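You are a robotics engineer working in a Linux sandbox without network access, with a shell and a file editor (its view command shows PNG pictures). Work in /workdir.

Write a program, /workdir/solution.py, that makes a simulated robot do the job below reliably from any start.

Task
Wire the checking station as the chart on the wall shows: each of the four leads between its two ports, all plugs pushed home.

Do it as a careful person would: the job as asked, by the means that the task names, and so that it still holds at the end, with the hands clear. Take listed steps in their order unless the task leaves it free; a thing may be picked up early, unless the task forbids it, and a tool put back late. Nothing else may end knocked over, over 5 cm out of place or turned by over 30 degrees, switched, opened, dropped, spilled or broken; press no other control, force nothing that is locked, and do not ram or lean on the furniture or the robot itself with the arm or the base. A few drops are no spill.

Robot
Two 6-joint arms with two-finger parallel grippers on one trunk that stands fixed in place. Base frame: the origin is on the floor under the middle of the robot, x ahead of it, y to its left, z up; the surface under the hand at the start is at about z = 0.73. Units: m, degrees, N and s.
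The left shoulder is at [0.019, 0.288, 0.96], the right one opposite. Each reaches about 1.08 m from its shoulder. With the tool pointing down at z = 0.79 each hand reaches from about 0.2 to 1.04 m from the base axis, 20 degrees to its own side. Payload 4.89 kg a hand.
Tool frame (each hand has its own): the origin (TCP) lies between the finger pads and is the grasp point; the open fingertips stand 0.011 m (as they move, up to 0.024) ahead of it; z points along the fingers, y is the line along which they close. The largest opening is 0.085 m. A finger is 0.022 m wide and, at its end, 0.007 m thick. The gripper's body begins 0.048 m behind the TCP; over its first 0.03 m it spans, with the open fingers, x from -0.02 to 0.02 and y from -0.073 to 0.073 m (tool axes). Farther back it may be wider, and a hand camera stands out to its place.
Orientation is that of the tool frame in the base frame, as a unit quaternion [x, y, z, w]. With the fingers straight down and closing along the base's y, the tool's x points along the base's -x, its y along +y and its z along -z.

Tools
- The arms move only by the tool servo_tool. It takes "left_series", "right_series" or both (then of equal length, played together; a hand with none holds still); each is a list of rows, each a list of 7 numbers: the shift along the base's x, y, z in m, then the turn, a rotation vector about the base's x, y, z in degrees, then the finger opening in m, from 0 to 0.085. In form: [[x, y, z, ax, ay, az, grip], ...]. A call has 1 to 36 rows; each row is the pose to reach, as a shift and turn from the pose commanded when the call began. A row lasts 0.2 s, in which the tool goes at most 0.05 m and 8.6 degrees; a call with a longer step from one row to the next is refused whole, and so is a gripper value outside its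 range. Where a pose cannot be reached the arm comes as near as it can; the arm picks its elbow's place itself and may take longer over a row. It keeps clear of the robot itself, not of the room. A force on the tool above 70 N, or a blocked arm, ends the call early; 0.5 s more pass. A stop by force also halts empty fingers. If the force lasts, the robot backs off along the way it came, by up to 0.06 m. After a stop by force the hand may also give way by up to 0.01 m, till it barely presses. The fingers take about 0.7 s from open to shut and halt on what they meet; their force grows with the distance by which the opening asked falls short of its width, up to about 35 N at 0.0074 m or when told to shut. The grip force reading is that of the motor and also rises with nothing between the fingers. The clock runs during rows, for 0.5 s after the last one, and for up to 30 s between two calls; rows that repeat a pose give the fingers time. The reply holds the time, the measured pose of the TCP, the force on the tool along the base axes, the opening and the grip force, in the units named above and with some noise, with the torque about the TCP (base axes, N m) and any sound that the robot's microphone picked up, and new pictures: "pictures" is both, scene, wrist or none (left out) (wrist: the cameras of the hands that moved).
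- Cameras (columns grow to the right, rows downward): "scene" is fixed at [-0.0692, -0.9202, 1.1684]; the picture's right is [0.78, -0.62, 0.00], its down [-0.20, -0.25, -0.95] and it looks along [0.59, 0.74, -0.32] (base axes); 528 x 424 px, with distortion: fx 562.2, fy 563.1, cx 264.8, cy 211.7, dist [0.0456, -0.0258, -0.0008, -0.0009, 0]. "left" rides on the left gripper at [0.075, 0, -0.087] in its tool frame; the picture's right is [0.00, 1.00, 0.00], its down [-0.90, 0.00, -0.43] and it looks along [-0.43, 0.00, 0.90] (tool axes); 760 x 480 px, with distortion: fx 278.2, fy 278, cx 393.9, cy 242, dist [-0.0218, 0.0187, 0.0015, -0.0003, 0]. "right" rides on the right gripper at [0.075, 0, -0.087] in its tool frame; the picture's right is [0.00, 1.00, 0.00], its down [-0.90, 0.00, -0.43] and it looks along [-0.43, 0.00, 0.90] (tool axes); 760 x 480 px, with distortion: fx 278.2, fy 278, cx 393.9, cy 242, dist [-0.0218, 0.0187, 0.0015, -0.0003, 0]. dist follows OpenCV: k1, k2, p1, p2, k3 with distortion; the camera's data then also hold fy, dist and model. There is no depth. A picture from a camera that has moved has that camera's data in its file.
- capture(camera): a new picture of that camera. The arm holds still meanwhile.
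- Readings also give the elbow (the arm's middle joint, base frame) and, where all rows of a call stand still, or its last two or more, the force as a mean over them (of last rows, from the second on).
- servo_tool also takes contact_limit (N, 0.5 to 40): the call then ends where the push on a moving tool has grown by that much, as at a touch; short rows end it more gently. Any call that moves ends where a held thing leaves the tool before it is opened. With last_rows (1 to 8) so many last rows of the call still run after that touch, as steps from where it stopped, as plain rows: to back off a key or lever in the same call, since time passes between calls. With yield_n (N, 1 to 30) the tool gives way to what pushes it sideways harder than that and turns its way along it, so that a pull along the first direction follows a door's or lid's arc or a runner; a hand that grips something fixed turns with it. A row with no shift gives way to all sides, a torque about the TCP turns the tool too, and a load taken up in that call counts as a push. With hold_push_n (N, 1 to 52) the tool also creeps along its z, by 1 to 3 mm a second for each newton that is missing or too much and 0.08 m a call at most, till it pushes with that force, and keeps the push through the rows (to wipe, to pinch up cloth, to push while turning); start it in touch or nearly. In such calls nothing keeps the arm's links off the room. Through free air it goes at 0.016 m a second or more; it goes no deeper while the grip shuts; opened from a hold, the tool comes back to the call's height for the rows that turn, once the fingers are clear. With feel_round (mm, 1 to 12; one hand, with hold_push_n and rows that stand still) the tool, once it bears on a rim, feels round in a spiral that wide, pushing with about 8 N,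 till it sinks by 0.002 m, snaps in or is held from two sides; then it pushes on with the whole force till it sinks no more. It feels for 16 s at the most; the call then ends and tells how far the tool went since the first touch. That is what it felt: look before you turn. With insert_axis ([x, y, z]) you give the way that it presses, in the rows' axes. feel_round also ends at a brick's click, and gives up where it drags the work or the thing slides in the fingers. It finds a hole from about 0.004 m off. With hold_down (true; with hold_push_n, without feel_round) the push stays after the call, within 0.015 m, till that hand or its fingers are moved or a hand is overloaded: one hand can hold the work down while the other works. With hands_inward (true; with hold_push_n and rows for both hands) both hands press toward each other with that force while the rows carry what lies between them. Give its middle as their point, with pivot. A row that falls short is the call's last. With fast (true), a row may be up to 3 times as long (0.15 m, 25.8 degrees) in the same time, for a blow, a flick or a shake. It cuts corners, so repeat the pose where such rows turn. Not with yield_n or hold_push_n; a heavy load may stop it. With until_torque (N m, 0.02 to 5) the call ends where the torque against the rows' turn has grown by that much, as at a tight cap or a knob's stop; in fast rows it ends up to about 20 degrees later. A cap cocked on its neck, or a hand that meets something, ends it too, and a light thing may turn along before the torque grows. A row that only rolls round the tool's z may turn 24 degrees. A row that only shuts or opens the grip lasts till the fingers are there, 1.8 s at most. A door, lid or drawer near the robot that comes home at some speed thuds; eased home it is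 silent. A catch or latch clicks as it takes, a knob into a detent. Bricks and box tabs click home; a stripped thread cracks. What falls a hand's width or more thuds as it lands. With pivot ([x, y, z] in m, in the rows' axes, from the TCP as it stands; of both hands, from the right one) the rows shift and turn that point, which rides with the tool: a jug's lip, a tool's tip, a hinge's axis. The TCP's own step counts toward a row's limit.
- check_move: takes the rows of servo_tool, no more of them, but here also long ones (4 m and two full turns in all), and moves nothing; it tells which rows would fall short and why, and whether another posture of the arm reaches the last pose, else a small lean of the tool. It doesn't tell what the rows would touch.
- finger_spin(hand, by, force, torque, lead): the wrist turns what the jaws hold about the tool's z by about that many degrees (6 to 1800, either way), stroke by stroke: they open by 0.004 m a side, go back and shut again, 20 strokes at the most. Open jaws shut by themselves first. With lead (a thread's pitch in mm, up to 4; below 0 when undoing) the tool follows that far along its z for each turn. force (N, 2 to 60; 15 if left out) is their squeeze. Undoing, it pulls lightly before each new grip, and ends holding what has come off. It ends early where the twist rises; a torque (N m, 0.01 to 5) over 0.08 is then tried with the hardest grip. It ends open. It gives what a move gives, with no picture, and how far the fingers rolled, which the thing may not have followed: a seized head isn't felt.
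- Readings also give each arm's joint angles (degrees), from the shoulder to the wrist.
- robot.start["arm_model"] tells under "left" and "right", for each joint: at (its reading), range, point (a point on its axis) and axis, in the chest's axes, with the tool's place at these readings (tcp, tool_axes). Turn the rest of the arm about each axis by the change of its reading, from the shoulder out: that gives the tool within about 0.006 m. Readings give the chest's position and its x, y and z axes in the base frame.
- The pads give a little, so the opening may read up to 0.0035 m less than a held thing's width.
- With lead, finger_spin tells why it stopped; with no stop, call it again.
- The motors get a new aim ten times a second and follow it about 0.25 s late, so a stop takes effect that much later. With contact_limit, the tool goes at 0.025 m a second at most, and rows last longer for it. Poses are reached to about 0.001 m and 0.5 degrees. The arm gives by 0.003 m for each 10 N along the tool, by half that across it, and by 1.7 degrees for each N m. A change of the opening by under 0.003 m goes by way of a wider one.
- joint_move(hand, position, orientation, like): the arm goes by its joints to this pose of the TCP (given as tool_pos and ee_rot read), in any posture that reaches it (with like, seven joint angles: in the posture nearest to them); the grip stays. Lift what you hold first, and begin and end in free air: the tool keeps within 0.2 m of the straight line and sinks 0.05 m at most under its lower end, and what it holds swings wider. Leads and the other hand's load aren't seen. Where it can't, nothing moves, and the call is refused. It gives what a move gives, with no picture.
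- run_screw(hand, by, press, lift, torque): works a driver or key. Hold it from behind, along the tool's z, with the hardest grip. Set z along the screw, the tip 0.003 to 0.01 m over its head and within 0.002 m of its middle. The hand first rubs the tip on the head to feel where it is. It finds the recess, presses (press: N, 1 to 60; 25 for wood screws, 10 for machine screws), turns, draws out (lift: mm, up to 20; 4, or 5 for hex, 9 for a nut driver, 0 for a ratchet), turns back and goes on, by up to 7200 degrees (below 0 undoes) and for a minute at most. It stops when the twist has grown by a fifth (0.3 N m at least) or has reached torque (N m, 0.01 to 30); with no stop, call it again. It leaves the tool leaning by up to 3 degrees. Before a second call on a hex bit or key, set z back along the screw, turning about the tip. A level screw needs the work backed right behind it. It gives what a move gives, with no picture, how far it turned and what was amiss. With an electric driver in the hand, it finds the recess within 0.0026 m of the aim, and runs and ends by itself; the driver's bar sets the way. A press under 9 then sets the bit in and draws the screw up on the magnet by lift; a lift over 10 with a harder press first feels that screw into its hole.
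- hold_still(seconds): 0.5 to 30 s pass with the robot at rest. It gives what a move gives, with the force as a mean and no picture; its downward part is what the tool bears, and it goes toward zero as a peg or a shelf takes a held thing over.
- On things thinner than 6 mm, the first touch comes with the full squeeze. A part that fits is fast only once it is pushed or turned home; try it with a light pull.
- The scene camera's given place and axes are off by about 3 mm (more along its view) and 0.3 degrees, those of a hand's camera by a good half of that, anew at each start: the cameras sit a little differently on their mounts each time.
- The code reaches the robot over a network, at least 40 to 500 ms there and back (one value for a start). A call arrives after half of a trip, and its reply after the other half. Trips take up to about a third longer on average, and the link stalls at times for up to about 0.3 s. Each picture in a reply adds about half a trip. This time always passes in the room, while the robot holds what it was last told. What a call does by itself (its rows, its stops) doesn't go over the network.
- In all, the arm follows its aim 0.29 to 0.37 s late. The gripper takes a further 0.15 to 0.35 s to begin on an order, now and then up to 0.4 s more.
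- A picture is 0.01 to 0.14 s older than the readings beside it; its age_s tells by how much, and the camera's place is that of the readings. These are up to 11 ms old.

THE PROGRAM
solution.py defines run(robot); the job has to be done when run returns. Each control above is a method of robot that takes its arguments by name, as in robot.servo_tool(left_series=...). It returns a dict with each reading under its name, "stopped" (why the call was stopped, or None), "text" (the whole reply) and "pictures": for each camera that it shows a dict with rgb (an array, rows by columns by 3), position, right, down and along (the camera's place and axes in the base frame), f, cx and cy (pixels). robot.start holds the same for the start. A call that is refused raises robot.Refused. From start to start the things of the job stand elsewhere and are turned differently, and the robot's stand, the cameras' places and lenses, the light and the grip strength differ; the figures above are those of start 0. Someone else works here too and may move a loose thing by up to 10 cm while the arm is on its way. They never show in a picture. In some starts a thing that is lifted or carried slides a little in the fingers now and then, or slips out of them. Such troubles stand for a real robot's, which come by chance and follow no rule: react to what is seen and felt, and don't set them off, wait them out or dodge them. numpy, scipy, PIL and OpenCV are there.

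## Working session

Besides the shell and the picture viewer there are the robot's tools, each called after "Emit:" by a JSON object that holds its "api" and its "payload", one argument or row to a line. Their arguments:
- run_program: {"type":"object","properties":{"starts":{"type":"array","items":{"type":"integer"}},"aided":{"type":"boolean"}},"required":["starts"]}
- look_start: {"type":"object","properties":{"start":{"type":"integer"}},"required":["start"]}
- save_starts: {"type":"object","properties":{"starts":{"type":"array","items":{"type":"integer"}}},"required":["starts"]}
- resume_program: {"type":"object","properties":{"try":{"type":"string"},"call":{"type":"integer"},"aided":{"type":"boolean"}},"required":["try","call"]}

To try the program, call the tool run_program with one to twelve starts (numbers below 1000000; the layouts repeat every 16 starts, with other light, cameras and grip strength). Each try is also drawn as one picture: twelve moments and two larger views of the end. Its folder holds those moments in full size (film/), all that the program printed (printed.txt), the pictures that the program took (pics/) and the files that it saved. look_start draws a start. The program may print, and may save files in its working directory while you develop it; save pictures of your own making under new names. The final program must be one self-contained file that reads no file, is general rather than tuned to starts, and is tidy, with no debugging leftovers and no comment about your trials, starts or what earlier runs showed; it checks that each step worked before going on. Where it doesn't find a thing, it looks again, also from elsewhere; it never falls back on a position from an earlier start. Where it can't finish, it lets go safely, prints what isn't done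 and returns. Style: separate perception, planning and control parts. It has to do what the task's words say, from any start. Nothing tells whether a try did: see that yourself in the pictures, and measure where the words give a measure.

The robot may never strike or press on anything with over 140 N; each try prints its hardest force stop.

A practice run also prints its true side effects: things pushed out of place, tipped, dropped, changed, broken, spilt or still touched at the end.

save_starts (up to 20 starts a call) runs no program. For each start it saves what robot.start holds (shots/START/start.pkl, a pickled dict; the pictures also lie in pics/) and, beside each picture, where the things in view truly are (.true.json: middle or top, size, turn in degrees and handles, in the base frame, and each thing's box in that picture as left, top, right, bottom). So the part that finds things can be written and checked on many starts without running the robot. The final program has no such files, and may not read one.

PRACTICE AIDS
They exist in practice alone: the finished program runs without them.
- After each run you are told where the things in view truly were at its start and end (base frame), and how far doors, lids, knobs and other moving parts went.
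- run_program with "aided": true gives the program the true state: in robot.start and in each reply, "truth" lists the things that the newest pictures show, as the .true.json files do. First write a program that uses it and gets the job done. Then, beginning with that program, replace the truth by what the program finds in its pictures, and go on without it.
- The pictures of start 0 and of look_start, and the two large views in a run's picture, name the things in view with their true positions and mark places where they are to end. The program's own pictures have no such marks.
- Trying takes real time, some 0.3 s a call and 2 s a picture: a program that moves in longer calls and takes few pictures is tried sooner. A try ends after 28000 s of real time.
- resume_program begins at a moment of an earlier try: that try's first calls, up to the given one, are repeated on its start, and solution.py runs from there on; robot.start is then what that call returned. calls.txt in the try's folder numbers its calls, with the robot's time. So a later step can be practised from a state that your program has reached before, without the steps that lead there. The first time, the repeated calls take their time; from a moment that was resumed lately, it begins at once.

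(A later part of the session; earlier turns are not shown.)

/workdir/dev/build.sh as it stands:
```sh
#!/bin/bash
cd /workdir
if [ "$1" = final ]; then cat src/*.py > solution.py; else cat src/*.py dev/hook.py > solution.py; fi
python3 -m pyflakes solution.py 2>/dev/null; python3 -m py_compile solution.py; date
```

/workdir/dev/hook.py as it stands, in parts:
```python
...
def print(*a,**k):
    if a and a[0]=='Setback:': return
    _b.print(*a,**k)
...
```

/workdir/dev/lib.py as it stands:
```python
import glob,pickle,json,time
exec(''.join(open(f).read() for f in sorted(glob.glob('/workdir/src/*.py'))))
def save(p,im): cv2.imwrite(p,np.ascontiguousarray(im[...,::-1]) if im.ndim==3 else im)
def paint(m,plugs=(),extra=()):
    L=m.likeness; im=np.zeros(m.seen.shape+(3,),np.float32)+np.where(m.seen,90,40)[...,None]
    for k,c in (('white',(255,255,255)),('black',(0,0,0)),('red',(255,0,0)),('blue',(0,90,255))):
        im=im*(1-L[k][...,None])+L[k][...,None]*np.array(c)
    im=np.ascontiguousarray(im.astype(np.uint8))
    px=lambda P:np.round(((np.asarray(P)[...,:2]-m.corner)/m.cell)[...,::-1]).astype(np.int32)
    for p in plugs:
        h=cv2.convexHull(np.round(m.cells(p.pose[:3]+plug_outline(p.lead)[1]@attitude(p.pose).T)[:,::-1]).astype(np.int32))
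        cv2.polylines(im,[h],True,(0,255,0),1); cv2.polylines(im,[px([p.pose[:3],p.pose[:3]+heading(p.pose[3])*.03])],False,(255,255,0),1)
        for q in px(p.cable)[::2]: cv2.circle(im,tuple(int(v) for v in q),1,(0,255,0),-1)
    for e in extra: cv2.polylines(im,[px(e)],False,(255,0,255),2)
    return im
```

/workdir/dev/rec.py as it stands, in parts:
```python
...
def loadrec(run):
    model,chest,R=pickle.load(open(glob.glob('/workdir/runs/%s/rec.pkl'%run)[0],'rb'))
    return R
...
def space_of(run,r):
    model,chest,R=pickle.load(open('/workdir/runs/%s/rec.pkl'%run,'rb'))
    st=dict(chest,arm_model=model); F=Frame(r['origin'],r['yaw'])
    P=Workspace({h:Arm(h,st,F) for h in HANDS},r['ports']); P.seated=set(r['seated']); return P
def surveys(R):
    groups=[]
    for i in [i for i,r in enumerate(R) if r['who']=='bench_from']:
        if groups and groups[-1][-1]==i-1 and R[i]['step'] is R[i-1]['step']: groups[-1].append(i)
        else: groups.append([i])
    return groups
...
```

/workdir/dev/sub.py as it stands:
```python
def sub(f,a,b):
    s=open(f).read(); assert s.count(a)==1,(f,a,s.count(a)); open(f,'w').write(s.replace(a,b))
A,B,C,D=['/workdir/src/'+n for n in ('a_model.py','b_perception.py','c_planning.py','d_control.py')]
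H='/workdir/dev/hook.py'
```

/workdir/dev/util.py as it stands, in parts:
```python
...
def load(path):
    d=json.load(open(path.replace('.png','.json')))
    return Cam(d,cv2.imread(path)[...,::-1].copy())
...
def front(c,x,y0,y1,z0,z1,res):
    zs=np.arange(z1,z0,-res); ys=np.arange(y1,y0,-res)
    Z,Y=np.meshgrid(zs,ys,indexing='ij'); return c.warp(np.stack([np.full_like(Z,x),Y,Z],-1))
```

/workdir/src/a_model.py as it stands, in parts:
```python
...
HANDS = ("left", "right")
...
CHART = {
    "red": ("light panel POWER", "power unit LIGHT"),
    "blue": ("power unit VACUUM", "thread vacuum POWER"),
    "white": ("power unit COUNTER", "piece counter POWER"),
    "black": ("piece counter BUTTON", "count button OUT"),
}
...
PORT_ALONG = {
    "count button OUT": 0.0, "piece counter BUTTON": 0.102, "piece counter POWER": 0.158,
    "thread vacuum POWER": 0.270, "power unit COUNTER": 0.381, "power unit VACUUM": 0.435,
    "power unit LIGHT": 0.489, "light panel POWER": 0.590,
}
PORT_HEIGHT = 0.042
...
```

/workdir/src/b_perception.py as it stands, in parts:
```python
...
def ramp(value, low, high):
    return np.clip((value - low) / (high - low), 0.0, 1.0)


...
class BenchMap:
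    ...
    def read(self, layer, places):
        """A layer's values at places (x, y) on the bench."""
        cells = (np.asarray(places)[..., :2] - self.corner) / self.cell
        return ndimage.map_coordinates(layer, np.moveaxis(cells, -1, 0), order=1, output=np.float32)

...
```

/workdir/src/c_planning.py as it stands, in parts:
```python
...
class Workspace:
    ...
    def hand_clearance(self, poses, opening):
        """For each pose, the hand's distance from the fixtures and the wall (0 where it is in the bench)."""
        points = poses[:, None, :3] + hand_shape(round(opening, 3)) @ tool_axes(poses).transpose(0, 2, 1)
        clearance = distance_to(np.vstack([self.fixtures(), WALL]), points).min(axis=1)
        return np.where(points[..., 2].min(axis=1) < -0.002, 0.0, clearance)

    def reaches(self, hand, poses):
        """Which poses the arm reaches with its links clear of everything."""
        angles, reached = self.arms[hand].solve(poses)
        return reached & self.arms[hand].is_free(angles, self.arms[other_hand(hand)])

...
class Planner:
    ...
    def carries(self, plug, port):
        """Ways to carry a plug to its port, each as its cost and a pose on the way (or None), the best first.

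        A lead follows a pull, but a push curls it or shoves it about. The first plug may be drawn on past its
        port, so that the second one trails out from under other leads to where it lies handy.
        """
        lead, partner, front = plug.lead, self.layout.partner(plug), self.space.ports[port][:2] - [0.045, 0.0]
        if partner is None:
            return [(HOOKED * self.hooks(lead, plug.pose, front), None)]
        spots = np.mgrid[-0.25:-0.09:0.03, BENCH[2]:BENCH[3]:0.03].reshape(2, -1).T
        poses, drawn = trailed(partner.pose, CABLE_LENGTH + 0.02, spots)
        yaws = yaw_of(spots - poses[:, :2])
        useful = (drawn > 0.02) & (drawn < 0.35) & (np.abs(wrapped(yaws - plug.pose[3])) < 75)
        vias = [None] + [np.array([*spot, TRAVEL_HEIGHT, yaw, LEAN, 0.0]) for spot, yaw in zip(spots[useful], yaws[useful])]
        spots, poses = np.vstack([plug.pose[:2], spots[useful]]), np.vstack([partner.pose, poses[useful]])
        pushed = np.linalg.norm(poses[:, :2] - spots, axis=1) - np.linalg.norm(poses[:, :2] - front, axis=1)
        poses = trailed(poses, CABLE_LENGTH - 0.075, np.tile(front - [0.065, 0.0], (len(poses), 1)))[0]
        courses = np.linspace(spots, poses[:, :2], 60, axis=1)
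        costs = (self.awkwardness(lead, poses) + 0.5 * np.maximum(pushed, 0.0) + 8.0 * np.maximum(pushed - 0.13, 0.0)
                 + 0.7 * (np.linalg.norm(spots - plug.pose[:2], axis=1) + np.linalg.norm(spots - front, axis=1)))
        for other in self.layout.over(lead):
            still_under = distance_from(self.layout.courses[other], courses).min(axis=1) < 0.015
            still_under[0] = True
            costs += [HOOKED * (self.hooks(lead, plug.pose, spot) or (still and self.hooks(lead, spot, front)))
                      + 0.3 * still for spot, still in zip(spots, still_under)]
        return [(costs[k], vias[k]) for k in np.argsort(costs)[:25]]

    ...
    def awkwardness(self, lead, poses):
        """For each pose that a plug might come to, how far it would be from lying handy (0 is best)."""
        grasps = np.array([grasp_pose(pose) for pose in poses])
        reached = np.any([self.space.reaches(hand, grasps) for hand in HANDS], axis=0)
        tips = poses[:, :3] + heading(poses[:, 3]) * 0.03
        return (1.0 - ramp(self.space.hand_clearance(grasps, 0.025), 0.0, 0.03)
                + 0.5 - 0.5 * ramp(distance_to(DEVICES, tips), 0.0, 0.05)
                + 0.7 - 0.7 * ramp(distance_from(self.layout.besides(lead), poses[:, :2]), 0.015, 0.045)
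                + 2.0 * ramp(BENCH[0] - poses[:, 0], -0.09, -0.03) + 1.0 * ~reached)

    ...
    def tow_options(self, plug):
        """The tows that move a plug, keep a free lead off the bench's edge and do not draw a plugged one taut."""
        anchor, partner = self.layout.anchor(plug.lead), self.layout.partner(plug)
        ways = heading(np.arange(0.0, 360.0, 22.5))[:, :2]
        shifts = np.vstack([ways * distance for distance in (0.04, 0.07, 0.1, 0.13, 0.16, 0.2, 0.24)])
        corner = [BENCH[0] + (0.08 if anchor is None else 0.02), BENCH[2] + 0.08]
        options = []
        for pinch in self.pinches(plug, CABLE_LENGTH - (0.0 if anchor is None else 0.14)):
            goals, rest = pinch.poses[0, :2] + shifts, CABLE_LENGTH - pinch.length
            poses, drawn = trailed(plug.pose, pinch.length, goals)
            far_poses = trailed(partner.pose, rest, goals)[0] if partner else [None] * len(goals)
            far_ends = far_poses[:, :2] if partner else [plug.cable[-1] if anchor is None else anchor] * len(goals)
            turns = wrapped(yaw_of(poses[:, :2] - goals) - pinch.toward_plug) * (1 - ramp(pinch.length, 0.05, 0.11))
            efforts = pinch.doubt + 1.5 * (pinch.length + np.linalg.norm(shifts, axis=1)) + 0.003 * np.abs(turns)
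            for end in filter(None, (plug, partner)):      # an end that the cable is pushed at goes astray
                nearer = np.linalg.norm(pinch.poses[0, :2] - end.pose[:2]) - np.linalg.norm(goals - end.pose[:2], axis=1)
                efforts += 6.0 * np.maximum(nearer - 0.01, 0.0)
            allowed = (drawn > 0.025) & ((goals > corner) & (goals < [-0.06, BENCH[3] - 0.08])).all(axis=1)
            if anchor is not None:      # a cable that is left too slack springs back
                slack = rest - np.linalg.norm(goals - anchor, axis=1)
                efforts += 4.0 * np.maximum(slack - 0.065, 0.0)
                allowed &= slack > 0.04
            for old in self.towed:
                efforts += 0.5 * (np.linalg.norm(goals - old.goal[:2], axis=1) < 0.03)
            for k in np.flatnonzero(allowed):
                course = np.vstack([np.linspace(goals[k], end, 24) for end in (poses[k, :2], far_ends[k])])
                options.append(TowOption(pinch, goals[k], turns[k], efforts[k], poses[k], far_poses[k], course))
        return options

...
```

```bash
cd /workdir; cat > /tmp/e.py <<'E'
exec(open('dev/sub.py').read())
sub(C,"""        courses = np.linspace(spots, poses[:, :2], 60, axis=1)
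        costs = (self.awkwardness(lead, poses) + 0.5 * np.maximum(pushed, 0.0) + 8.0 * np.maximum(pushed - 0.13, 0.0)
""","""        courses = np.linspace(spots, poses[:, :2], 60, axis=1)
        wrong_side = (poses[:, 1] - front[1]) * (1 if port == CHART[lead][0] else -1)
        costs = (self.awkwardness(lead, poses) + 0.5 * np.maximum(pushed, 0.0) + 8.0 * np.maximum(pushed - 0.13, 0.0)
                 + 5.0 * np.maximum(wrong_side, 0.0)
""")
sub(C,"useful = (drawn > 0.02) & (drawn < 0.35)","useful = (drawn > 0.02) & (drawn < 0.25)")
sub(C,"(1.0 - ramp(self.space.hand_clearance(grasps, 0.025), 0.0, 0.03)","(1.0 - ramp(self.space.hand_clearance(grasps, 0.025), 0.002, 0.022)")
sub(C,"efforts = pinch.doubt + 1.5 * (pinch.length + np.linalg.norm(shifts, axis=1)) + 0.003 * np.abs(turns)","efforts = pinch.doubt + 1.5 * pinch.length + 2.2 * np.linalg.norm(shifts, axis=1) + 0.003 * np.abs(turns)")
E
python3 /tmp/e.py; dev/build.sh; export OMP_NUM_THREADS=1; time python3 dev/plan.py 4 $(for r in 011_start16 011_start1 012_start18 012_start19 012_start20 011_start5 009_start6 011_start7 011_start8 011_start9 011_start10 011_start11 011_start12 011_start13 011_start14 011_start15; do echo $r:0; done)
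```

```text
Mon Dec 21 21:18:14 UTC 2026
real	0m51.817s
user	1m29.553s
sys	0m9.040s
```

View /tmp/a.png

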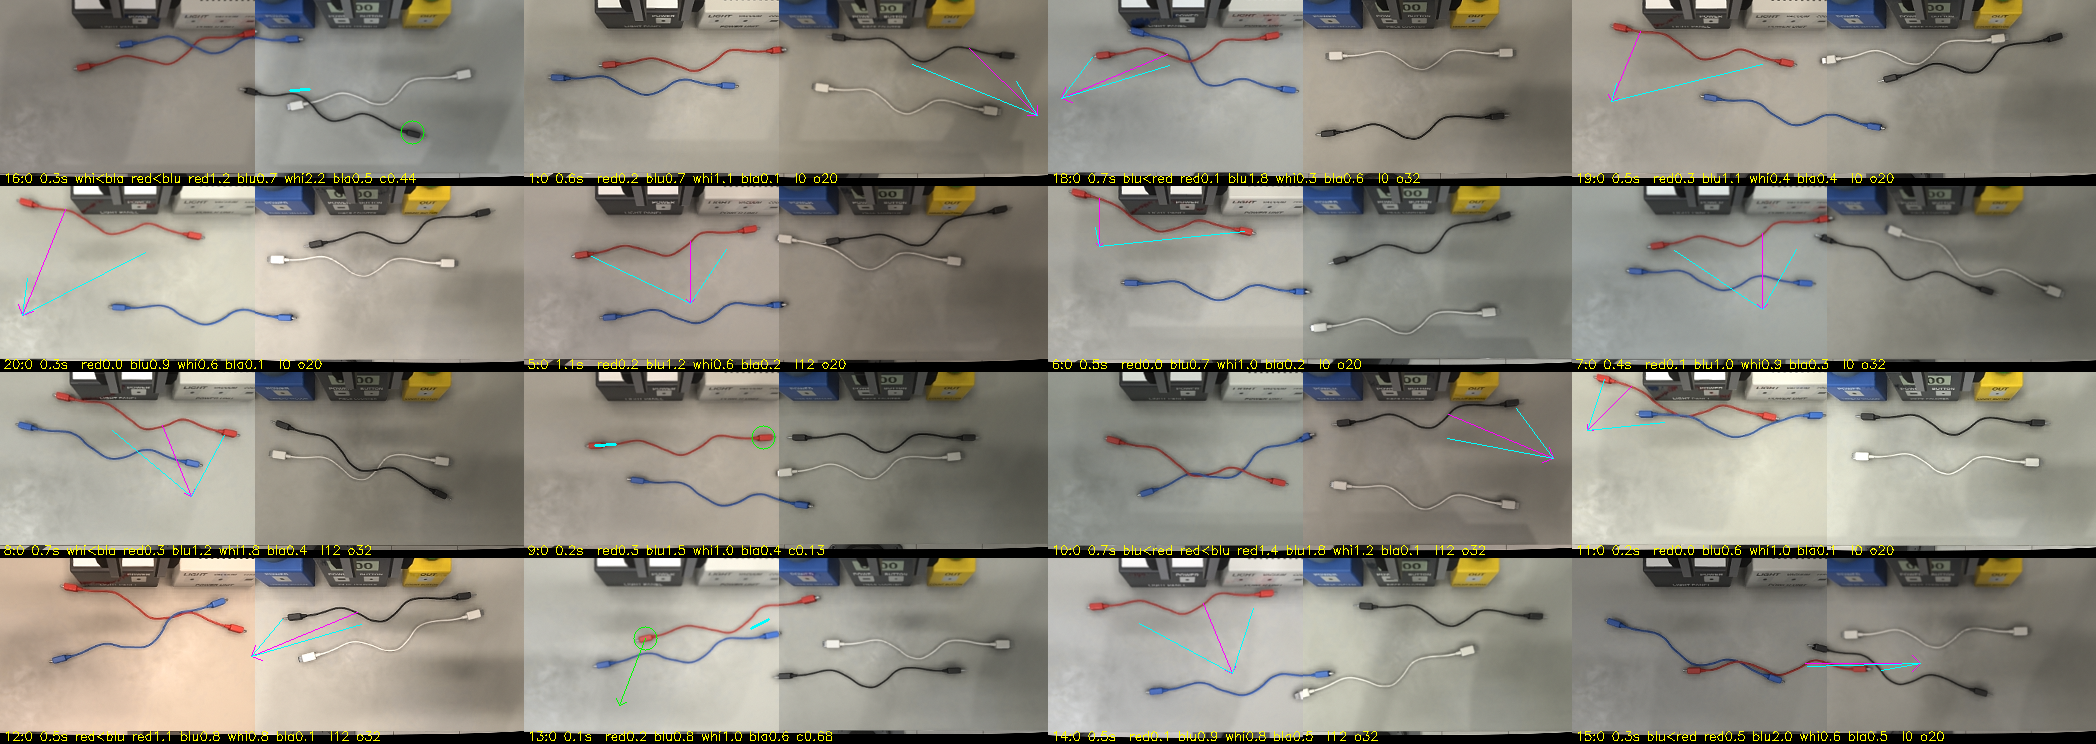

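Emit:
{"api": "run_program", "payload": {
  "starts": [64,65,66,67,68,69,70,71,72,74,76,79],
  "aided": true
}}

```text
start 64: the simulator could not run this start; take another

start 65: the simulator could not run this start; take another

start 66: the simulator could not run this start; take another

start 67: the program ran to its end; ended at 561 s after 226 calls; force stops 0; side effects: none; picture: runs/014_start67/film.png
truly, at the start (base frame, m): red lead middle [0.565, 0.276, 0.733]; red lead plug middle [0.606, 0.447, 0.736], turned -12.0 degrees; red lead plug middle [0.533, 0.104, 0.736], turned 168.0 degrees; blue lead middle [0.427, 0.088, 0.733]; blue lead plug middle [0.461, 0.261, 0.736], turned -10.0 degrees; blue lead plug middle [0.401, -0.086, 0.736], turned 170.0 degrees; white lead middle [0.558, -0.168, 0.732]; white lead plug middle [0.54, 0.006, 0.735], turned 7.0 degrees; white lead plug middle [0.583, -0.342, 0.735], turned -173.0 degrees; black lead middle [0.539, -0.291, 0.733]; black lead plug middle [0.501, -0.118, 0.736], turned 14.0 degrees; black lead plug middle [0.586, -0.463, 0.736], turned -166.0 degrees
truly, at the end (base frame, m): red lead middle [0.494, 0.206, 0.753]; red lead plug middle [0.591, 0.26, 0.772], turned -90.0 degrees; red lead plug middle [0.591, 0.159, 0.772], turned -90.0 degrees; blue lead middle [0.5, 0.022, 0.753]; blue lead plug middle [0.591, 0.105, 0.772], turned -90.0 degrees; blue lead plug middle [0.591, -0.06, 0.772], turned -90.0 degrees; white lead middle [0.51, -0.059, 0.756]; white lead plug middle [0.59, -0.172, 0.772], turned -90.0 degrees; black lead middle [0.493, -0.278, 0.753]; black lead plug middle [0.593, -0.228, 0.772], turned -90.0 degrees; black lead plug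 middle [0.593, -0.33, 0.772], turned -90.0 degrees
All four leads are plugged in and checked.
TPPTPPVPPP 216MB

start 68: the simulator could not run this start; take another

start 69: the simulator could not run this start; take another

start 70: the program ran to its end; ended at 541 s after 226 calls; force stops 0; side effects: none; picture: runs/014_start70/film.png
truly, at the start (base frame, m): red lead middle [0.496, 0.265, 0.733]; red lead plug middle [0.548, 0.433, 0.736], turned -13.0 degrees; red lead plug middle [0.469, 0.09, 0.736], turned 167.0 degrees; blue lead middle [0.349, 0.15, 0.733]; blue lead plug middle [0.363, 0.326, 0.736], turned -3.0 degrees; blue lead plug middle [0.344, -0.025, 0.736], turned 177.0 degrees; white lead middle [0.28, -0.246, 0.732]; white lead plug middle [0.269, -0.071, 0.735], turned 5.0 degrees; white lead plug middle [0.3, -0.421, 0.735], turned -175.0 degrees; black lead middle [0.451, -0.283, 0.733]; black lead plug middle [0.408, -0.11, 0.736], turned 15.0 degrees; black lead plug middle [0.501, -0.454, 0.736], turned -165.0 degrees
truly, at the end (base frame, m): red lead middle [0.394, 0.163, 0.753]; red lead plug middle [0.491, 0.21, 0.772], turned -90.0 degrees; red lead plug middle [0.491, 0.109, 0.772], turned -90.0 degrees; blue lead middle [0.4, -0.028, 0.752]; blue lead plug middle [0.491, 0.055, 0.772], turned -90.0 degrees; blue lead plug middle [0.491, -0.11, 0.772], turned -90.0 degrees; white lead middle [0.409, -0.11, 0.757]; white lead plug middle [0.49, 0.001, 0.772], turned -90.0 degrees; white lead plug middle [0.491, -0.222, 0.772], turned -90.0 degrees; black lead middle [0.393, -0.329, 0.752]; black lead plug middle [0.493, -0.278, 0.771], turned -90.0 degrees; black lead plug middle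 [0.493, -0.38, 0.772], turned -90.0 degrees
All four leads are plugged in and checked.
TTVPPPVPVP 188MB

start 71: the simulator could not run this start; take another

start 72: the simulator could not run this start; take another

start 74: the simulator could not run this start; take another

start 76: the simulator could not run this start; take another

start 79: the simulator could not run this start; take another
```

```bash
cd /workdir; ls runs | grep 014; for d in runs/014_start64 runs/014_start65 runs/014_start79; do ls -la $d 2>&1 | head; tail -3 $d/log.txt 2>&1| cut -c1-160; done; free -m; df -h /workdir /tmp | cat; du -sh runs; ps aux --sort=-rss | head -5 | cut -c1-160
```

```text
014_start64
014_start65
014_start66
014_start67
014_start68
014_start69
014_start70
014_start71
014_start72
014_start74
014_start76
014_start79
total 144
drwxr-xr-x  4 agent agent  4096 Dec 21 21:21 .
drwxr-xr-x 66 agent agent  4096 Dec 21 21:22 ..
drwxr-xr-x  2 agent agent 16384 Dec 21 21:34 .link
-rw-r--r--  1 agent agent 26105 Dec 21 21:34 log.txt
drwxr-xr-x  2 agent agent  4096 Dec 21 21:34 pics
-rw-r--r--  1 agent agent     0 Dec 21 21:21 printed.txt
-rw-r--r--  1 agent agent 82366 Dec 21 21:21 solution.py
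   #235 t576 r [-0.1279, 0.3252, 0.0287] [-87.9, 25.5, -0.1] F[0.2, -0.0, 0.3] w0.0133   
   #236 t580 r [-0.128, 0.3236, 0.0883] [-88.4, 24.7, 0.2] F[-0.4, -0.0, -0.7] w0.0133 {'contact_limit': 6.0}  
take (0.1s) 0.0287
total 152
drwxr-xr-x  4 agent agent  4096 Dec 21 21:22 .
drwxr-xr-x 66 agent agent  4096 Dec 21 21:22 ..
drwxr-xr-x  2 agent agent 20480 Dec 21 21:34 .link
-rw-r--r--  1 agent agent 26803 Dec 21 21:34 log.txt
drwxr-xr-x  2 agent agent  4096 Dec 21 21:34 pics
-rw-r--r--  1 agent agent     0 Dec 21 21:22 printed.txt
-rw-r--r--  1 agent agent 82366 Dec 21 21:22 solution.py
   #255 look 59 right inspect
   #256 t595 r [-0.0648, 0.1893, 0.1238] [139.8, -15.2, 0.1] F[0.8, -1.3, -0.2] w0.0202   
   #257 look 60 right inspect
total 144
drwxr-xr-x  4 agent agent  4096 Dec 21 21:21 .
drwxr-xr-x 66 agent agent  4096 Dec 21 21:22 ..
drwxr-xr-x  2 agent agent 16384 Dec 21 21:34 .link
-rw-r--r--  1 agent agent 25045 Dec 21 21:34 log.txt
drwxr-xr-x  2 agent agent  4096 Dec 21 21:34 pics
-rw-r--r--  1 agent agent     0 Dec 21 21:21 printed.txt
-rw-r--r--  1 agent agent 82366 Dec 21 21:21 solution.py
   #229 t562 l [-0.0922, 0.4817, 0.1515] [121.9, -13.2, 0.0] F[0.5, 0.5, 0.4] w0.0201   
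   #230 t564 l [-0.0643, 0.4136, 0.12] [140.1, -14.8, 0.3] F[-1.1, -0.0, 0.6] w0.0201   
   #231 look 51 left inspect
               total        used        free      shared  buff/cache   available
Mem:            3991         348        3384          13         488        3642
Swap:              0           0           0
Filesystem      Size  Used Avail Use% Mounted on
/dev/vda        252G  4.5G   77G   6% /
/dev/vda        252G  4.5G   77G   6% /
3.0G	runs
USER       PID %CPU %MEM    VSZ   RSS TTY      STAT START   TIME COMMAND
root         1  0.8  0.3  68264 13780 ?        S<Ll 17:12   2:05 /process_api --firecracker-init --addr 0.0.0.0:2024 --max-ws-buffer-size 32768 --block-local-co
agent     4960  0.0  0.1   7112  4212 ?        R    21:34   0:00 ps aux --sort=-rss
agent      445  0.0  0.0   6076  3556 ?        Ss   17:13   0:00 bash /dev/fd/3
```

```bash
cd /workdir; for d in runs/014_*; do echo "$d $(stat -c %y $d/log.txt | cut -c12-19) $(grep -o '#[0-9]* t[0-9]*' $d/log.txt | tail -1) $(grep 'next_step\|SETB' $d/log.txt | awk '{ if ($1=="SETBACK") printf "!"; else printf "%s", substr($3,1,1)}') $(tail -1 $d/log.txt | cut -c1-50)"; done; grep SETB runs/014_*/log.txt | cut -c1-150
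```

```text
runs/014_start64 21:34:20 #236 t580 PTTTTPTPTTPT!VP take (0.1s) 0.0287
runs/014_start65 21:34:24 #256 t595 TVPVTPPPVP    #257 look 60 right inspect
runs/014_start66 21:34:24 #277 t707 TTPTP!P!TP!P!TP!P!T!P!P!PPT next_step (0.1s) T left red [-0.09, 0.708, 89.322,
runs/014_start67 21:33:10 #226 t561 TPPTPPVPPP    #226 t561 l [-0.2231, 0.9894, 0.3507] [-0.0, 0.
runs/014_start68 21:34:23 #223 t590 TTPTTTTT!PPPPT!    #223 t590 r [-0.0846, 0.1004, 0.2944] [-0.4, -7
runs/014_start69 21:34:21 #220 t568 TTPTTPV!VTPPPV    #220 t568 r [-0.131, 0.1111, 0.0871] [-81.8, 25
runs/014_start70 21:33:21 #226 t541 TTVPPPVPVP    #226 t541 l [-0.1225, 1.0405, 0.349] [0.1, -0.1
runs/014_start71 21:34:18 #230 t648 TVPT!VTPPTTT!T!T    #230 t648 l [-0.1487, 0.7294, 0.0402] [74.4, 0.
runs/014_start72 21:34:23 #253 t606 T!VPV!PTPVPTVTP insert (0.1s) done
runs/014_start74 21:34:09 #221 t579 TPPVPPTTTPTV    #221 t579 l [-0.2498, 0.7092, 0.087] [108.6, 24
runs/014_start76 21:34:26 #210 t535 TP!PPVPTTTVPV next_step (0.2s) VICK left red(-0.079,0.605,64 q0.
runs/014_start79 21:34:24 #230 t564 TTPPPTPVPVP    #231 look 51 left inspect
runs/014_start64/log.txt:SETBACK in tow stopped in row 6 (right hand): the force on the tool changed by as much as was asked
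runs/014_start66/log.txt:SETBACK in take the fingers do not hold the red plug
runs/014_start66/log.txt:SETBACK in take the fingers do not hold the red plug
runs/014_start66/log.txt:SETBACK in take the fingers do not hold the red plug
runs/014_start66/log.txt:SETBACK in take the fingers do not hold the red plug
runs/014_start66/log.txt:SETBACK in take the fingers do not hold the red plug
runs/014_start66/log.txt:SETBACK in take the fingers do not hold the red plug
runs/014_start66/log.txt:SETBACK in tow stopped in row 12 (left hand): the force on the tool changed by as much as was asked
runs/014_start66/log.txt:SETBACK in take the fingers do not hold the red plug
runs/014_start66/log.txt:SETBACK in take the fingers do not hold the red plug
runs/014_start68/log.txt:SETBACK in tow the fingers came down on something
runs/014_start68/log.txt:SETBACK in tow stopped in row 11 (right hand): the force on the tool changed by as much as was asked
runs/014_start69/log.txt:SETBACK in look_closely the white plug is not where it was seen
runs/014_start71/log.txt:SETBACK in tow stopped in row 17 (right hand): the force on the tool changed by as much as was asked
runs/014_start71/log.txt:SETBACK in tow the fingers did not close on the red cable
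runs/014_start71/log.txt:SETBACK in tow stopped in row 4 (left hand): the force on the tool changed by as much as was asked
runs/014_start72/log.txt:SETBACK in tow stopped in row 14 (right hand): the force on the tool changed by as much as was asked
runs/014_start72/log.txt:SETBACK in insert the black plug did not go into count button OUT
runs/014_start76/log.txt:SETBACK in insert stopped in row 3 (right hand): the force on the tool changed by as much as was asked
```

```bash
cd /workdir; for d in runs/011_* runs/013_*; do echo "$d $(grep -o '#[0-9]* t[0-9]*' $d/log.txt | tail -1) $(grep 'next_step\|SETB' $d/log.txt | awk '{ if ($1=="SETBACK") printf "!"; else printf "%s", substr($3,1,1)}')"; done; ls runs/014_start66 runs/014_start66/pics | head -20; cat dev/seq.py dev/rec.py
```

```text
runs/011_start1 #295 t705 TTPPPPPPPTP
runs/011_start10 #215 t490 PPPPPPNNNNNN
runs/011_start11 #359 t857 TTTTP!PPPPP!PP!PPP
runs/011_start12 #383 t902 TTP!PPPPPPT!PP!P
runs/011_start13 #241 t599 T!PPPPPPPP
runs/011_start14 #279 t674 TTPPPPPT!PPP
runs/011_start15 #331 t767 PPPPPPPT!T!TP!P
runs/011_start16 #276 t658 TPPPPPPPTTP
runs/011_start5 #286 t670 TTTTPPPPPPPP
runs/011_start7 #278 t716 TTTPPPPPPPP
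runs/011_start8 #250 t550 TPPPPPPPP
runs/011_start9 #246 t563 PPPPPPPP
runs/013_start33 #24 t49 !
runs/013_start34 #243 t616 TTTPPPPPPPP
runs/013_start35 #263 t622 TTPPPPPPPTP!P!TP
runs/013_start36 #272 t610 TTPPPPPPPTP
runs/013_start39 #153 t452 TT!TTPPPP!P!P
runs/013_start40 #275 t700 TPPPPPPTPTP
runs/013_start42 #272 t688 T!TPPPPPPPTP
runs/013_start43 #283 t713 TTTTPPPPPPTPTP
runs/013_start44 #267 t671 TTPTPPTPPPTPP
runs/013_start45 #545 t1425 T!PPPPPTPT!PTP!TTP!T!T!P!P!P
runs/013_start47 #216 t601 PPPPPPPTP
runs/013_start48 #255 t657 TTPPPPPPPTTP
runs/014_start66:
log.txt
pics
printed.txt
solution.py

runs/014_start66/pics:
000_left.json
000_left.png
000_right.json
000_right.png
000_scene.json
000_scene.png
004_right.json
004_right.png
006_right.json
006_right.png
009_right.json
009_right.png
011_right.json
# dev/seq.py run[:from-to] ... : compact survey sequences
import sys
exec(open('/workdir/dev/rec.py').read())
ims=[]; c=.0031
for a in sys.argv[1:]:
    run,_,rg=a.partition(':'); R=loadrec(run); S=surveys(R); lo,hi=map(int,rg.split('-')) if rg else (0,99)
    for g,G in list(enumerate(S))[lo:hi+1]:
        x,y=np.meshgrid(np.arange(.03,-.32,-c),np.arange(.84,-.2,-c),indexing='ij'); im=np.zeros(x.shape+(3,),np.uint8)
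        for i in G[:2]:
            v=viewof(R[i]); raw=v.sample(v.project(np.stack([x,y,x*0+.003],-1))); raw=(raw*150/np.median(raw.reshape(-1,3),axis=0)).clip(0,255).astype(np.uint8)
            m=(y>.345)==(R[i]['hand']=='left'); im[m]=raw[m]
        px=lambda p:(int((.84-p[1])/c),int((.03-p[0])/c))
        st=R[G[-1]+1]['step'] if G[-1]+1<len(R) else None
        if st and st[0]=='tow': cv2.arrowedLine(im,px(st[2]),px(st[3]),(255,0,255),1,tipLength=.1)
        if st and st[0]=='pick': cv2.circle(im,px(st[2]),9,(0,255,0),1)
        if st and st[0]=='pick' and len(st)>4 and st[4] is not None: cv2.arrowedLine(im,px(st[2]),px(st[4]),(0,255,0),1,tipLength=.1)
        cv2.putText(im,'%s:%d'%(run[9:],g),(3,im.shape[0]-4),0,.42,(255,255,0),1); im[:,-1]=0; ims.append(im)
while len(ims)%5: ims.append(ims[0]*0)
save('/tmp/a.png',np.vstack([np.hstack(ims[k:k+5]) for k in range(0,len(ims),5)]))
exec(open('/workdir/dev/lib.py').read())
def loadrec(run):
    model,chest,R=pickle.load(open(glob.glob('/workdir/runs/%s/rec.pkl'%run)[0],'rb'))
    return R
def viewof(r):
    p=dict(r['pic']); p['rgb']=cv2.imdecode(p['rgb'],cv2.IMREAD_COLOR)
    return View(p,Frame(r['origin'],r['yaw']),r['mount'])
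def truthof(r):
    F=Frame(r['origin'],r['yaw'])
    return [(t['name'].split()[0],F.local(t['centre']),wrapped(t['yaw']+90-r['yaw']),t['tilt'],t) for t in (r['truth'] or [])]
def space_of(run,r):
    model,chest,R=pickle.load(open('/workdir/runs/%s/rec.pkl'%run,'rb'))
    st=dict(chest,arm_model=model); F=Frame(r['origin'],r['yaw'])
    P=Workspace({h:Arm(h,st,F) for h in HANDS},r['ports']); P.seated=set(r['seated']); return P
def surveys(R):
    groups=[]
    for i in [i for i,r in enumerate(R) if r['who']=='bench_from']:
        if groups and groups[-1][-1]==i-1 and R[i]['step'] is R[i-1]['step']: groups[-1].append(i)
        else: groups.append([i])
    return groups
def layout_at(run,R,G):
    J=Job.__new__(Job); J.space=space_of(run,R[G[0]]); benches=[BenchMap(viewof(R[i]),J.space.fixtures()) for i in G]
    plugs=[p for b in benches for lead in CHART if J.space.free_ports(lead) for p in b.plugs(lead)]
    return J.space,J.layout_of(J.surest(plugs),benches)
```

```bash
cd /workdir; cat runs/014_start66/pics/011_right.json | head -c 900; echo; grep -n 'look\|measure_ports\|next_step' runs/014_start66/log.txt | sed -n 1,20p | cut -c1-330; ls runs/014_start66/pics | grep png | head -20 | tr '\n' ' '; cat dev/lib.py
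```

```text
{"position": [0.549, -0.1136, 0.881], "right": [0.6288, 0.7213, 0.2901], "down": [0.2609, -0.5473, 0.7952], "along": [0.7324, -0.4244, -0.5324], "f": 278.2, "cx": 393.9, "cy": 242.0, "fy": 278.0, "dist": [-0.0218, 0.0187, 0.0015, -0.0003, 0], "model": "radial", "age_s": 0.051}
3:   #3 look 0 right find_station
5:   #5 look 1 right find_station
7:   #7 look 2 right sight_ports
9:   #9 look 3 right sight_ports
11:   #11 look 4 right sight_ports
13:   #13 look 5 right sight_ports
16:   #16 look 6 left sight_ports
18:   #18 look 7 left sight_ports
20:   #20 look 8 left sight_ports
22:   #22 look 9 left sight_ports
23:measure_ports (1.7s) ([0.7036, -0.3294, 0.7296], -0.19, [0.0, 0.102, 0.158, 0.27, 0.381, 0.435, 0.489, 0.59], {'left': [0.0013, -0.0013, -0.0, -0.0222, 0.1167, -0.0631], 'right': [0.002, -0.0006, 0.0021, 0.0379, 0.1871, -0.0065]})
25:   #24 look 10 left bench_from
27:   #26 look 11 right bench_from
29:next_step (0.7s) T left red [-0.056, 0.63, 34.167, 0.0] -> [-0.147, 0.852, 34.167]
42:   #38 look 12 left bench_from
44:   #40 look 13 right bench_from
46:next_step (0.4s) T right white [-0.083, 0.11, 74.67, 0.0] -> [-0.183, 0.11, 74.67]
58:   #51 look 14 right bench_from
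60:   #53 look 15 left bench_from
62:next_step (0.1s) PICK left red(-0.021,0.901,20 q0.79 n84) -> light panel POWER open 0.025 cost 1.61 
000_left.png 000_right.png 000_scene.png 004_right.png 006_right.png 009_right.png 011_right.png 014_right.png 016_right.png 020_left.png 023_left.png 025_left.png 028_left.png 030_left.png 033_right.png 050_left.png 052_right.png 067_right.png 069_left.png 073_left.png import glob,pickle,json,time
exec(''.join(open(f).read() for f in sorted(glob.glob('/workdir/src/*.py'))))
def save(p,im): cv2.imwrite(p,np.ascontiguousarray(im[...,::-1]) if im.ndim==3 else im)
def paint(m,plugs=(),extra=()):
    L=m.likeness; im=np.zeros(m.seen.shape+(3,),np.float32)+np.where(m.seen,90,40)[...,None]
    for k,c in (('white',(255,255,255)),('black',(0,0,0)),('red',(255,0,0)),('blue',(0,90,255))):
        im=im*(1-L[k][...,None])+L[k][...,None]*np.array(c)
    im=np.ascontiguousarray(im.astype(np.uint8))
    px=lambda P:np.round(((np.asarray(P)[...,:2]-m.corner)/m.cell)[...,::-1]).astype(np.int32)
    for p in plugs:
        h=cv2.convexHull(np.round(m.cells(p.pose[:3]+plug_outline(p.lead)[1]@attitude(p.pose).T)[:,::-1]).astype(np.int32))
        cv2.polylines(im,[h],True,(0,255,0),1); cv2.polylines(im,[px([p.pose[:3],p.pose[:3]+heading(p.pose[3])*.03])],False,(255,255,0),1)
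        for q in px(p.cable)[::2]: cv2.circle(im,tuple(int(v) for v in q),1,(0,255,0),-1)
    for e in extra: cv2.polylines(im,[px(e)],False,(255,0,255),2)
    return im
```

```bash
cd /workdir; cat > dev/rebuild.py <<'E'
# dev/rebuild.py run... : rebuild rec.pkl of a cut-off try from its log and pictures
import sys,re,os,ast
exec(open('/workdir/dev/lib.py').read())
model,chest,_=pickle.load(open('/workdir/runs/014_start67/rec.pkl','rb'))
for run in sys.argv[1:]:
    if os.path.exists(run+'/rec.pkl'): continue
    pics=sorted((f for f in glob.glob(run+'/pics/*.png') if not os.path.basename(f).startswith('000')),key=lambda f:int(os.path.basename(f).split('_')[0]))
    R=[]; origin=np.zeros(3); yaw=0; mounts={h:np.zeros(6) for h in HANDS}; ports=None; seated=set(); step=None
    for l in open(run+'/log.txt'):
        if l.startswith('measure_ports'):
            o,yaw,ys,m=ast.literal_eval(l[l.index(') (')+2:]); origin=np.array(o); mounts={h:np.array(v) for h,v in m.items()}; ports={p:np.array([0,y,PORT_HEIGHT]) for p,y in zip(PORT_ALONG,ys)}
        elif l.startswith('next_step'):
            m=re.search(r'T \w+ (\w+) (\[.*?\]) -> (\[.*?\])',l)
            if m: a,b=ast.literal_eval(m[2]),ast.literal_eval(m[3]); step=('tow',m[1],np.array([a[0],a[1],0,a[2],a[3],0]),np.array([b[0],b[1],0,b[2],0,0]))
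            m=re.search(r'ICK \w+ (\w+)\((.*?),(.*?),(.*?) q.*-> (.*) open .* cost \S+ (\[.*\])?',l)
            if m: step=('pick',m[1],np.array([float(m[2]),float(m[3]),0,float(m[4]),0,0]),m[5],m[6] and np.array(ast.literal_eval(m[6])))
        elif l.startswith('insert'): seated.add(step[3])
        else:
            m=re.match(r'\s+#(\d+) look (\d+) (\w+) (\w+)',l)
            if m and int(m[2])<len(pics):
                f=pics[int(m[2])]; d=json.load(open(f[:-3]+'json')); d={k:np.array(v) if isinstance(v,list) else v for k,v in d.items()}
                d['rgb']=cv2.imencode('.png',cv2.imread(f)[...,::-1])[1]
                R.append(dict(pic=d,origin=origin,yaw=yaw,mount=mounts[m[3]],hand=m[3],who=m[4],pose=None,truth=None,n=int(m[1]),width=0,seated=set(seated),ports=ports,step=step))
    pickle.dump((model,chest,R),open(run+'/rec.pkl','wb'))
E
python3 dev/rebuild.py runs/014_*; python3 dev/seq.py 014_start64 014_start66 014_start68
```

```text
(no output)
```

View /tmp/a.png

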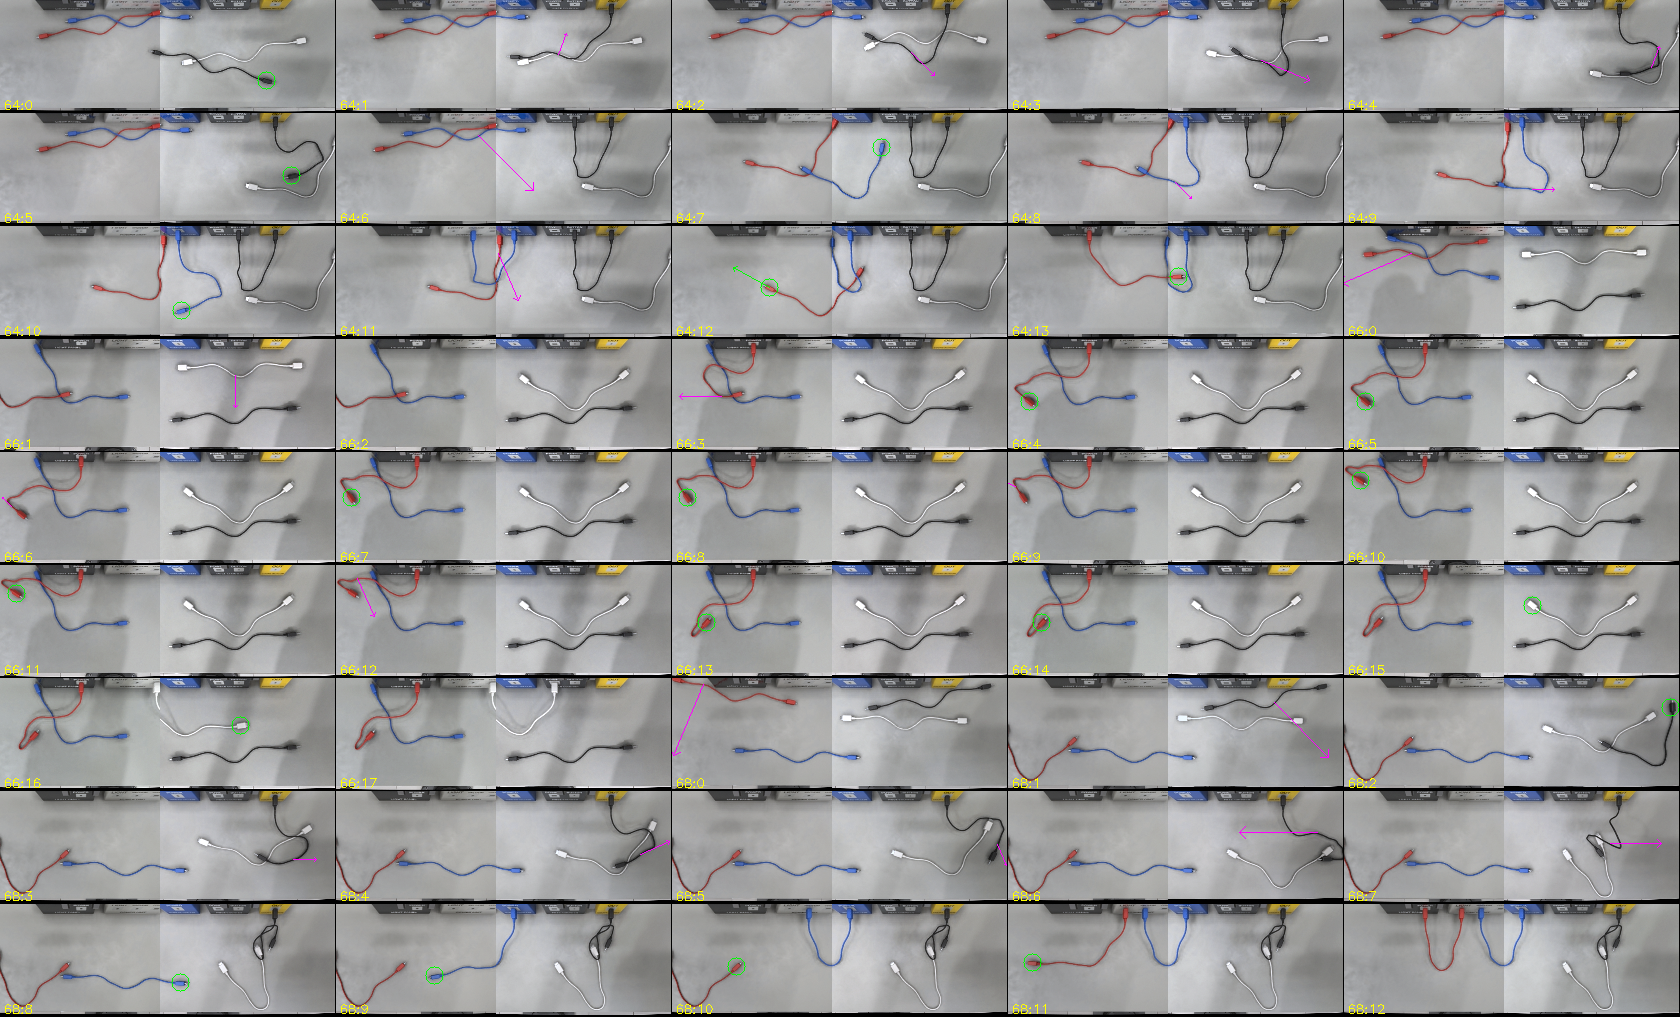

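```bash
cd /workdir; cp -r src /tmp/src_v4; grep -il 'slip\|left the\|leaves\|thud' runs/*/log.txt | head; grep -ih 'slip\|left the\|leaves\|thud' runs/*/log.txt | cut -c1-220 | head -5; cat > /tmp/r.py <<'E'
exec(open('/workdir/dev/rec.py').read())
for run in ('014_start70','014_start67','013_start34','013_start42'):
    R=loadrec(run); r=R[surveys(R)[0][0]]; S=space_of(run,r); print(run,r['origin'].round(3))
    for z in (.45,):
      for x in (-.26,-.18,-.10):
        s=''
        for yaw in (-80,0,80):
            P=np.array([[x,y,z,yaw,25,0] for y in np.arange(.85,-.2,-.05)])
            a,b=S.reaches('left',P),S.reaches('right',P); s+=' '+''.join('.LRB'[i+2*j] for i,j in zip(a,b))
        print(z,x,s)
E
python3 /tmp/r.py
```

```text
runs/012_start23/log.txt
runs/012_start24/log.txt
runs/012_start26/log.txt
   #489 t1320 r [-0.0842, 0.099, 0.2942] [-0.3, -7.1, -0.1] F[-0.2, -0.1, 0.2] w0.0194   ['heard: thud']
   #146 t410 r [-0.2154, 0.2058, 0.088] [39.2, -0.3, -0.0] F[-0.3, 0.4, -0.2] w0.0204   ['heard: thud, thud']
   #422 t1140 l [-0.1279, 0.6852, 0.0301] [29.3, -0.1, -0.1] F[-1.6, -0.3, -0.9] w0.0028 {'contact_limit': 6.0}  ['heard: thud, thud, thud']
014_start70 [ 0.506 -0.38   0.73 ]
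0.45 -0.26  LLLLLLBBBBBBBBBBBBBRR ....LBBBBBBBBBBR....R LBBBBBBBBBBBBBRRRRRRR
0.45 -0.18  LLLLLLBBBBBBBBBBBBBRR LLLBBBBBBBBBBBBBBRRRR LBBBBBBBBBBBBBRRRRRRR
0.45 -0.1  LLLLLLLBBBBBBBBBBBRRR LLLBBBBBBBBBBBBBBRRRR LLBBBBBBBBBBBRRRRRRRR
014_start67 [ 0.605 -0.33   0.729]
0.45 -0.26  LLLLLLLBBBBBBBBBBBBBR LLLLBBBBBBBBBBBBBBRRR LLBBBBBBBBBBBBBRRRRRR
0.45 -0.18  LLLLLLLLBBBBBBBBBBBRR LLLLBBBBBBBBBBBBBBRRR LLLBBBBBBBBBBBRRRRRRR
0.45 -0.1  LLLLLLLLLBBBBBBBBBRRR LLLLLBBBBBBBBBBBBRRRR LLLLBBBBBBBBBRRRRRRRR
013_start34 [ 0.706 -0.33   0.73 ]
0.45 -0.26  LLLLLLLLBBBBBBBBBBBRR LLLLBBBBBBBBBBBBBRRRR LLLBBBBBBBBBBBRRRRRRR
0.45 -0.18  LLLLLLLLLBBBBBBBBBRRR LLLLLBBBBBBBBBBBBRRRR LLLLBBBBBBBBBRRRRRRRR
0.45 -0.1  LLLLLLLLLLBBBBBBBRRRR LLLLLLBBBBBBBBBBRRRRR LLLLLBBBBBBBRRRRRRRRR
013_start42 [ 0.504 -0.38   0.73 ]
0.45 -0.26  LLLLLLBBBBBBBBBBBBBRR ....LBBBBBBBBBBR....R LBBBBBBBBBBBBBRRRRRRR
0.45 -0.18  LLLLLLBBBBBBBBBBBBBRR LLLBBBBBBBBBBBBBBRRRR LBBBBBBBBBBBBBRRRRRRR
0.45 -0.1  LLLLLLLBBBBBBBBBBBRRR LLLBBBBBBBBBBBBBBRRRR LLBBBBBBBBBBBRRRRRRRR
```

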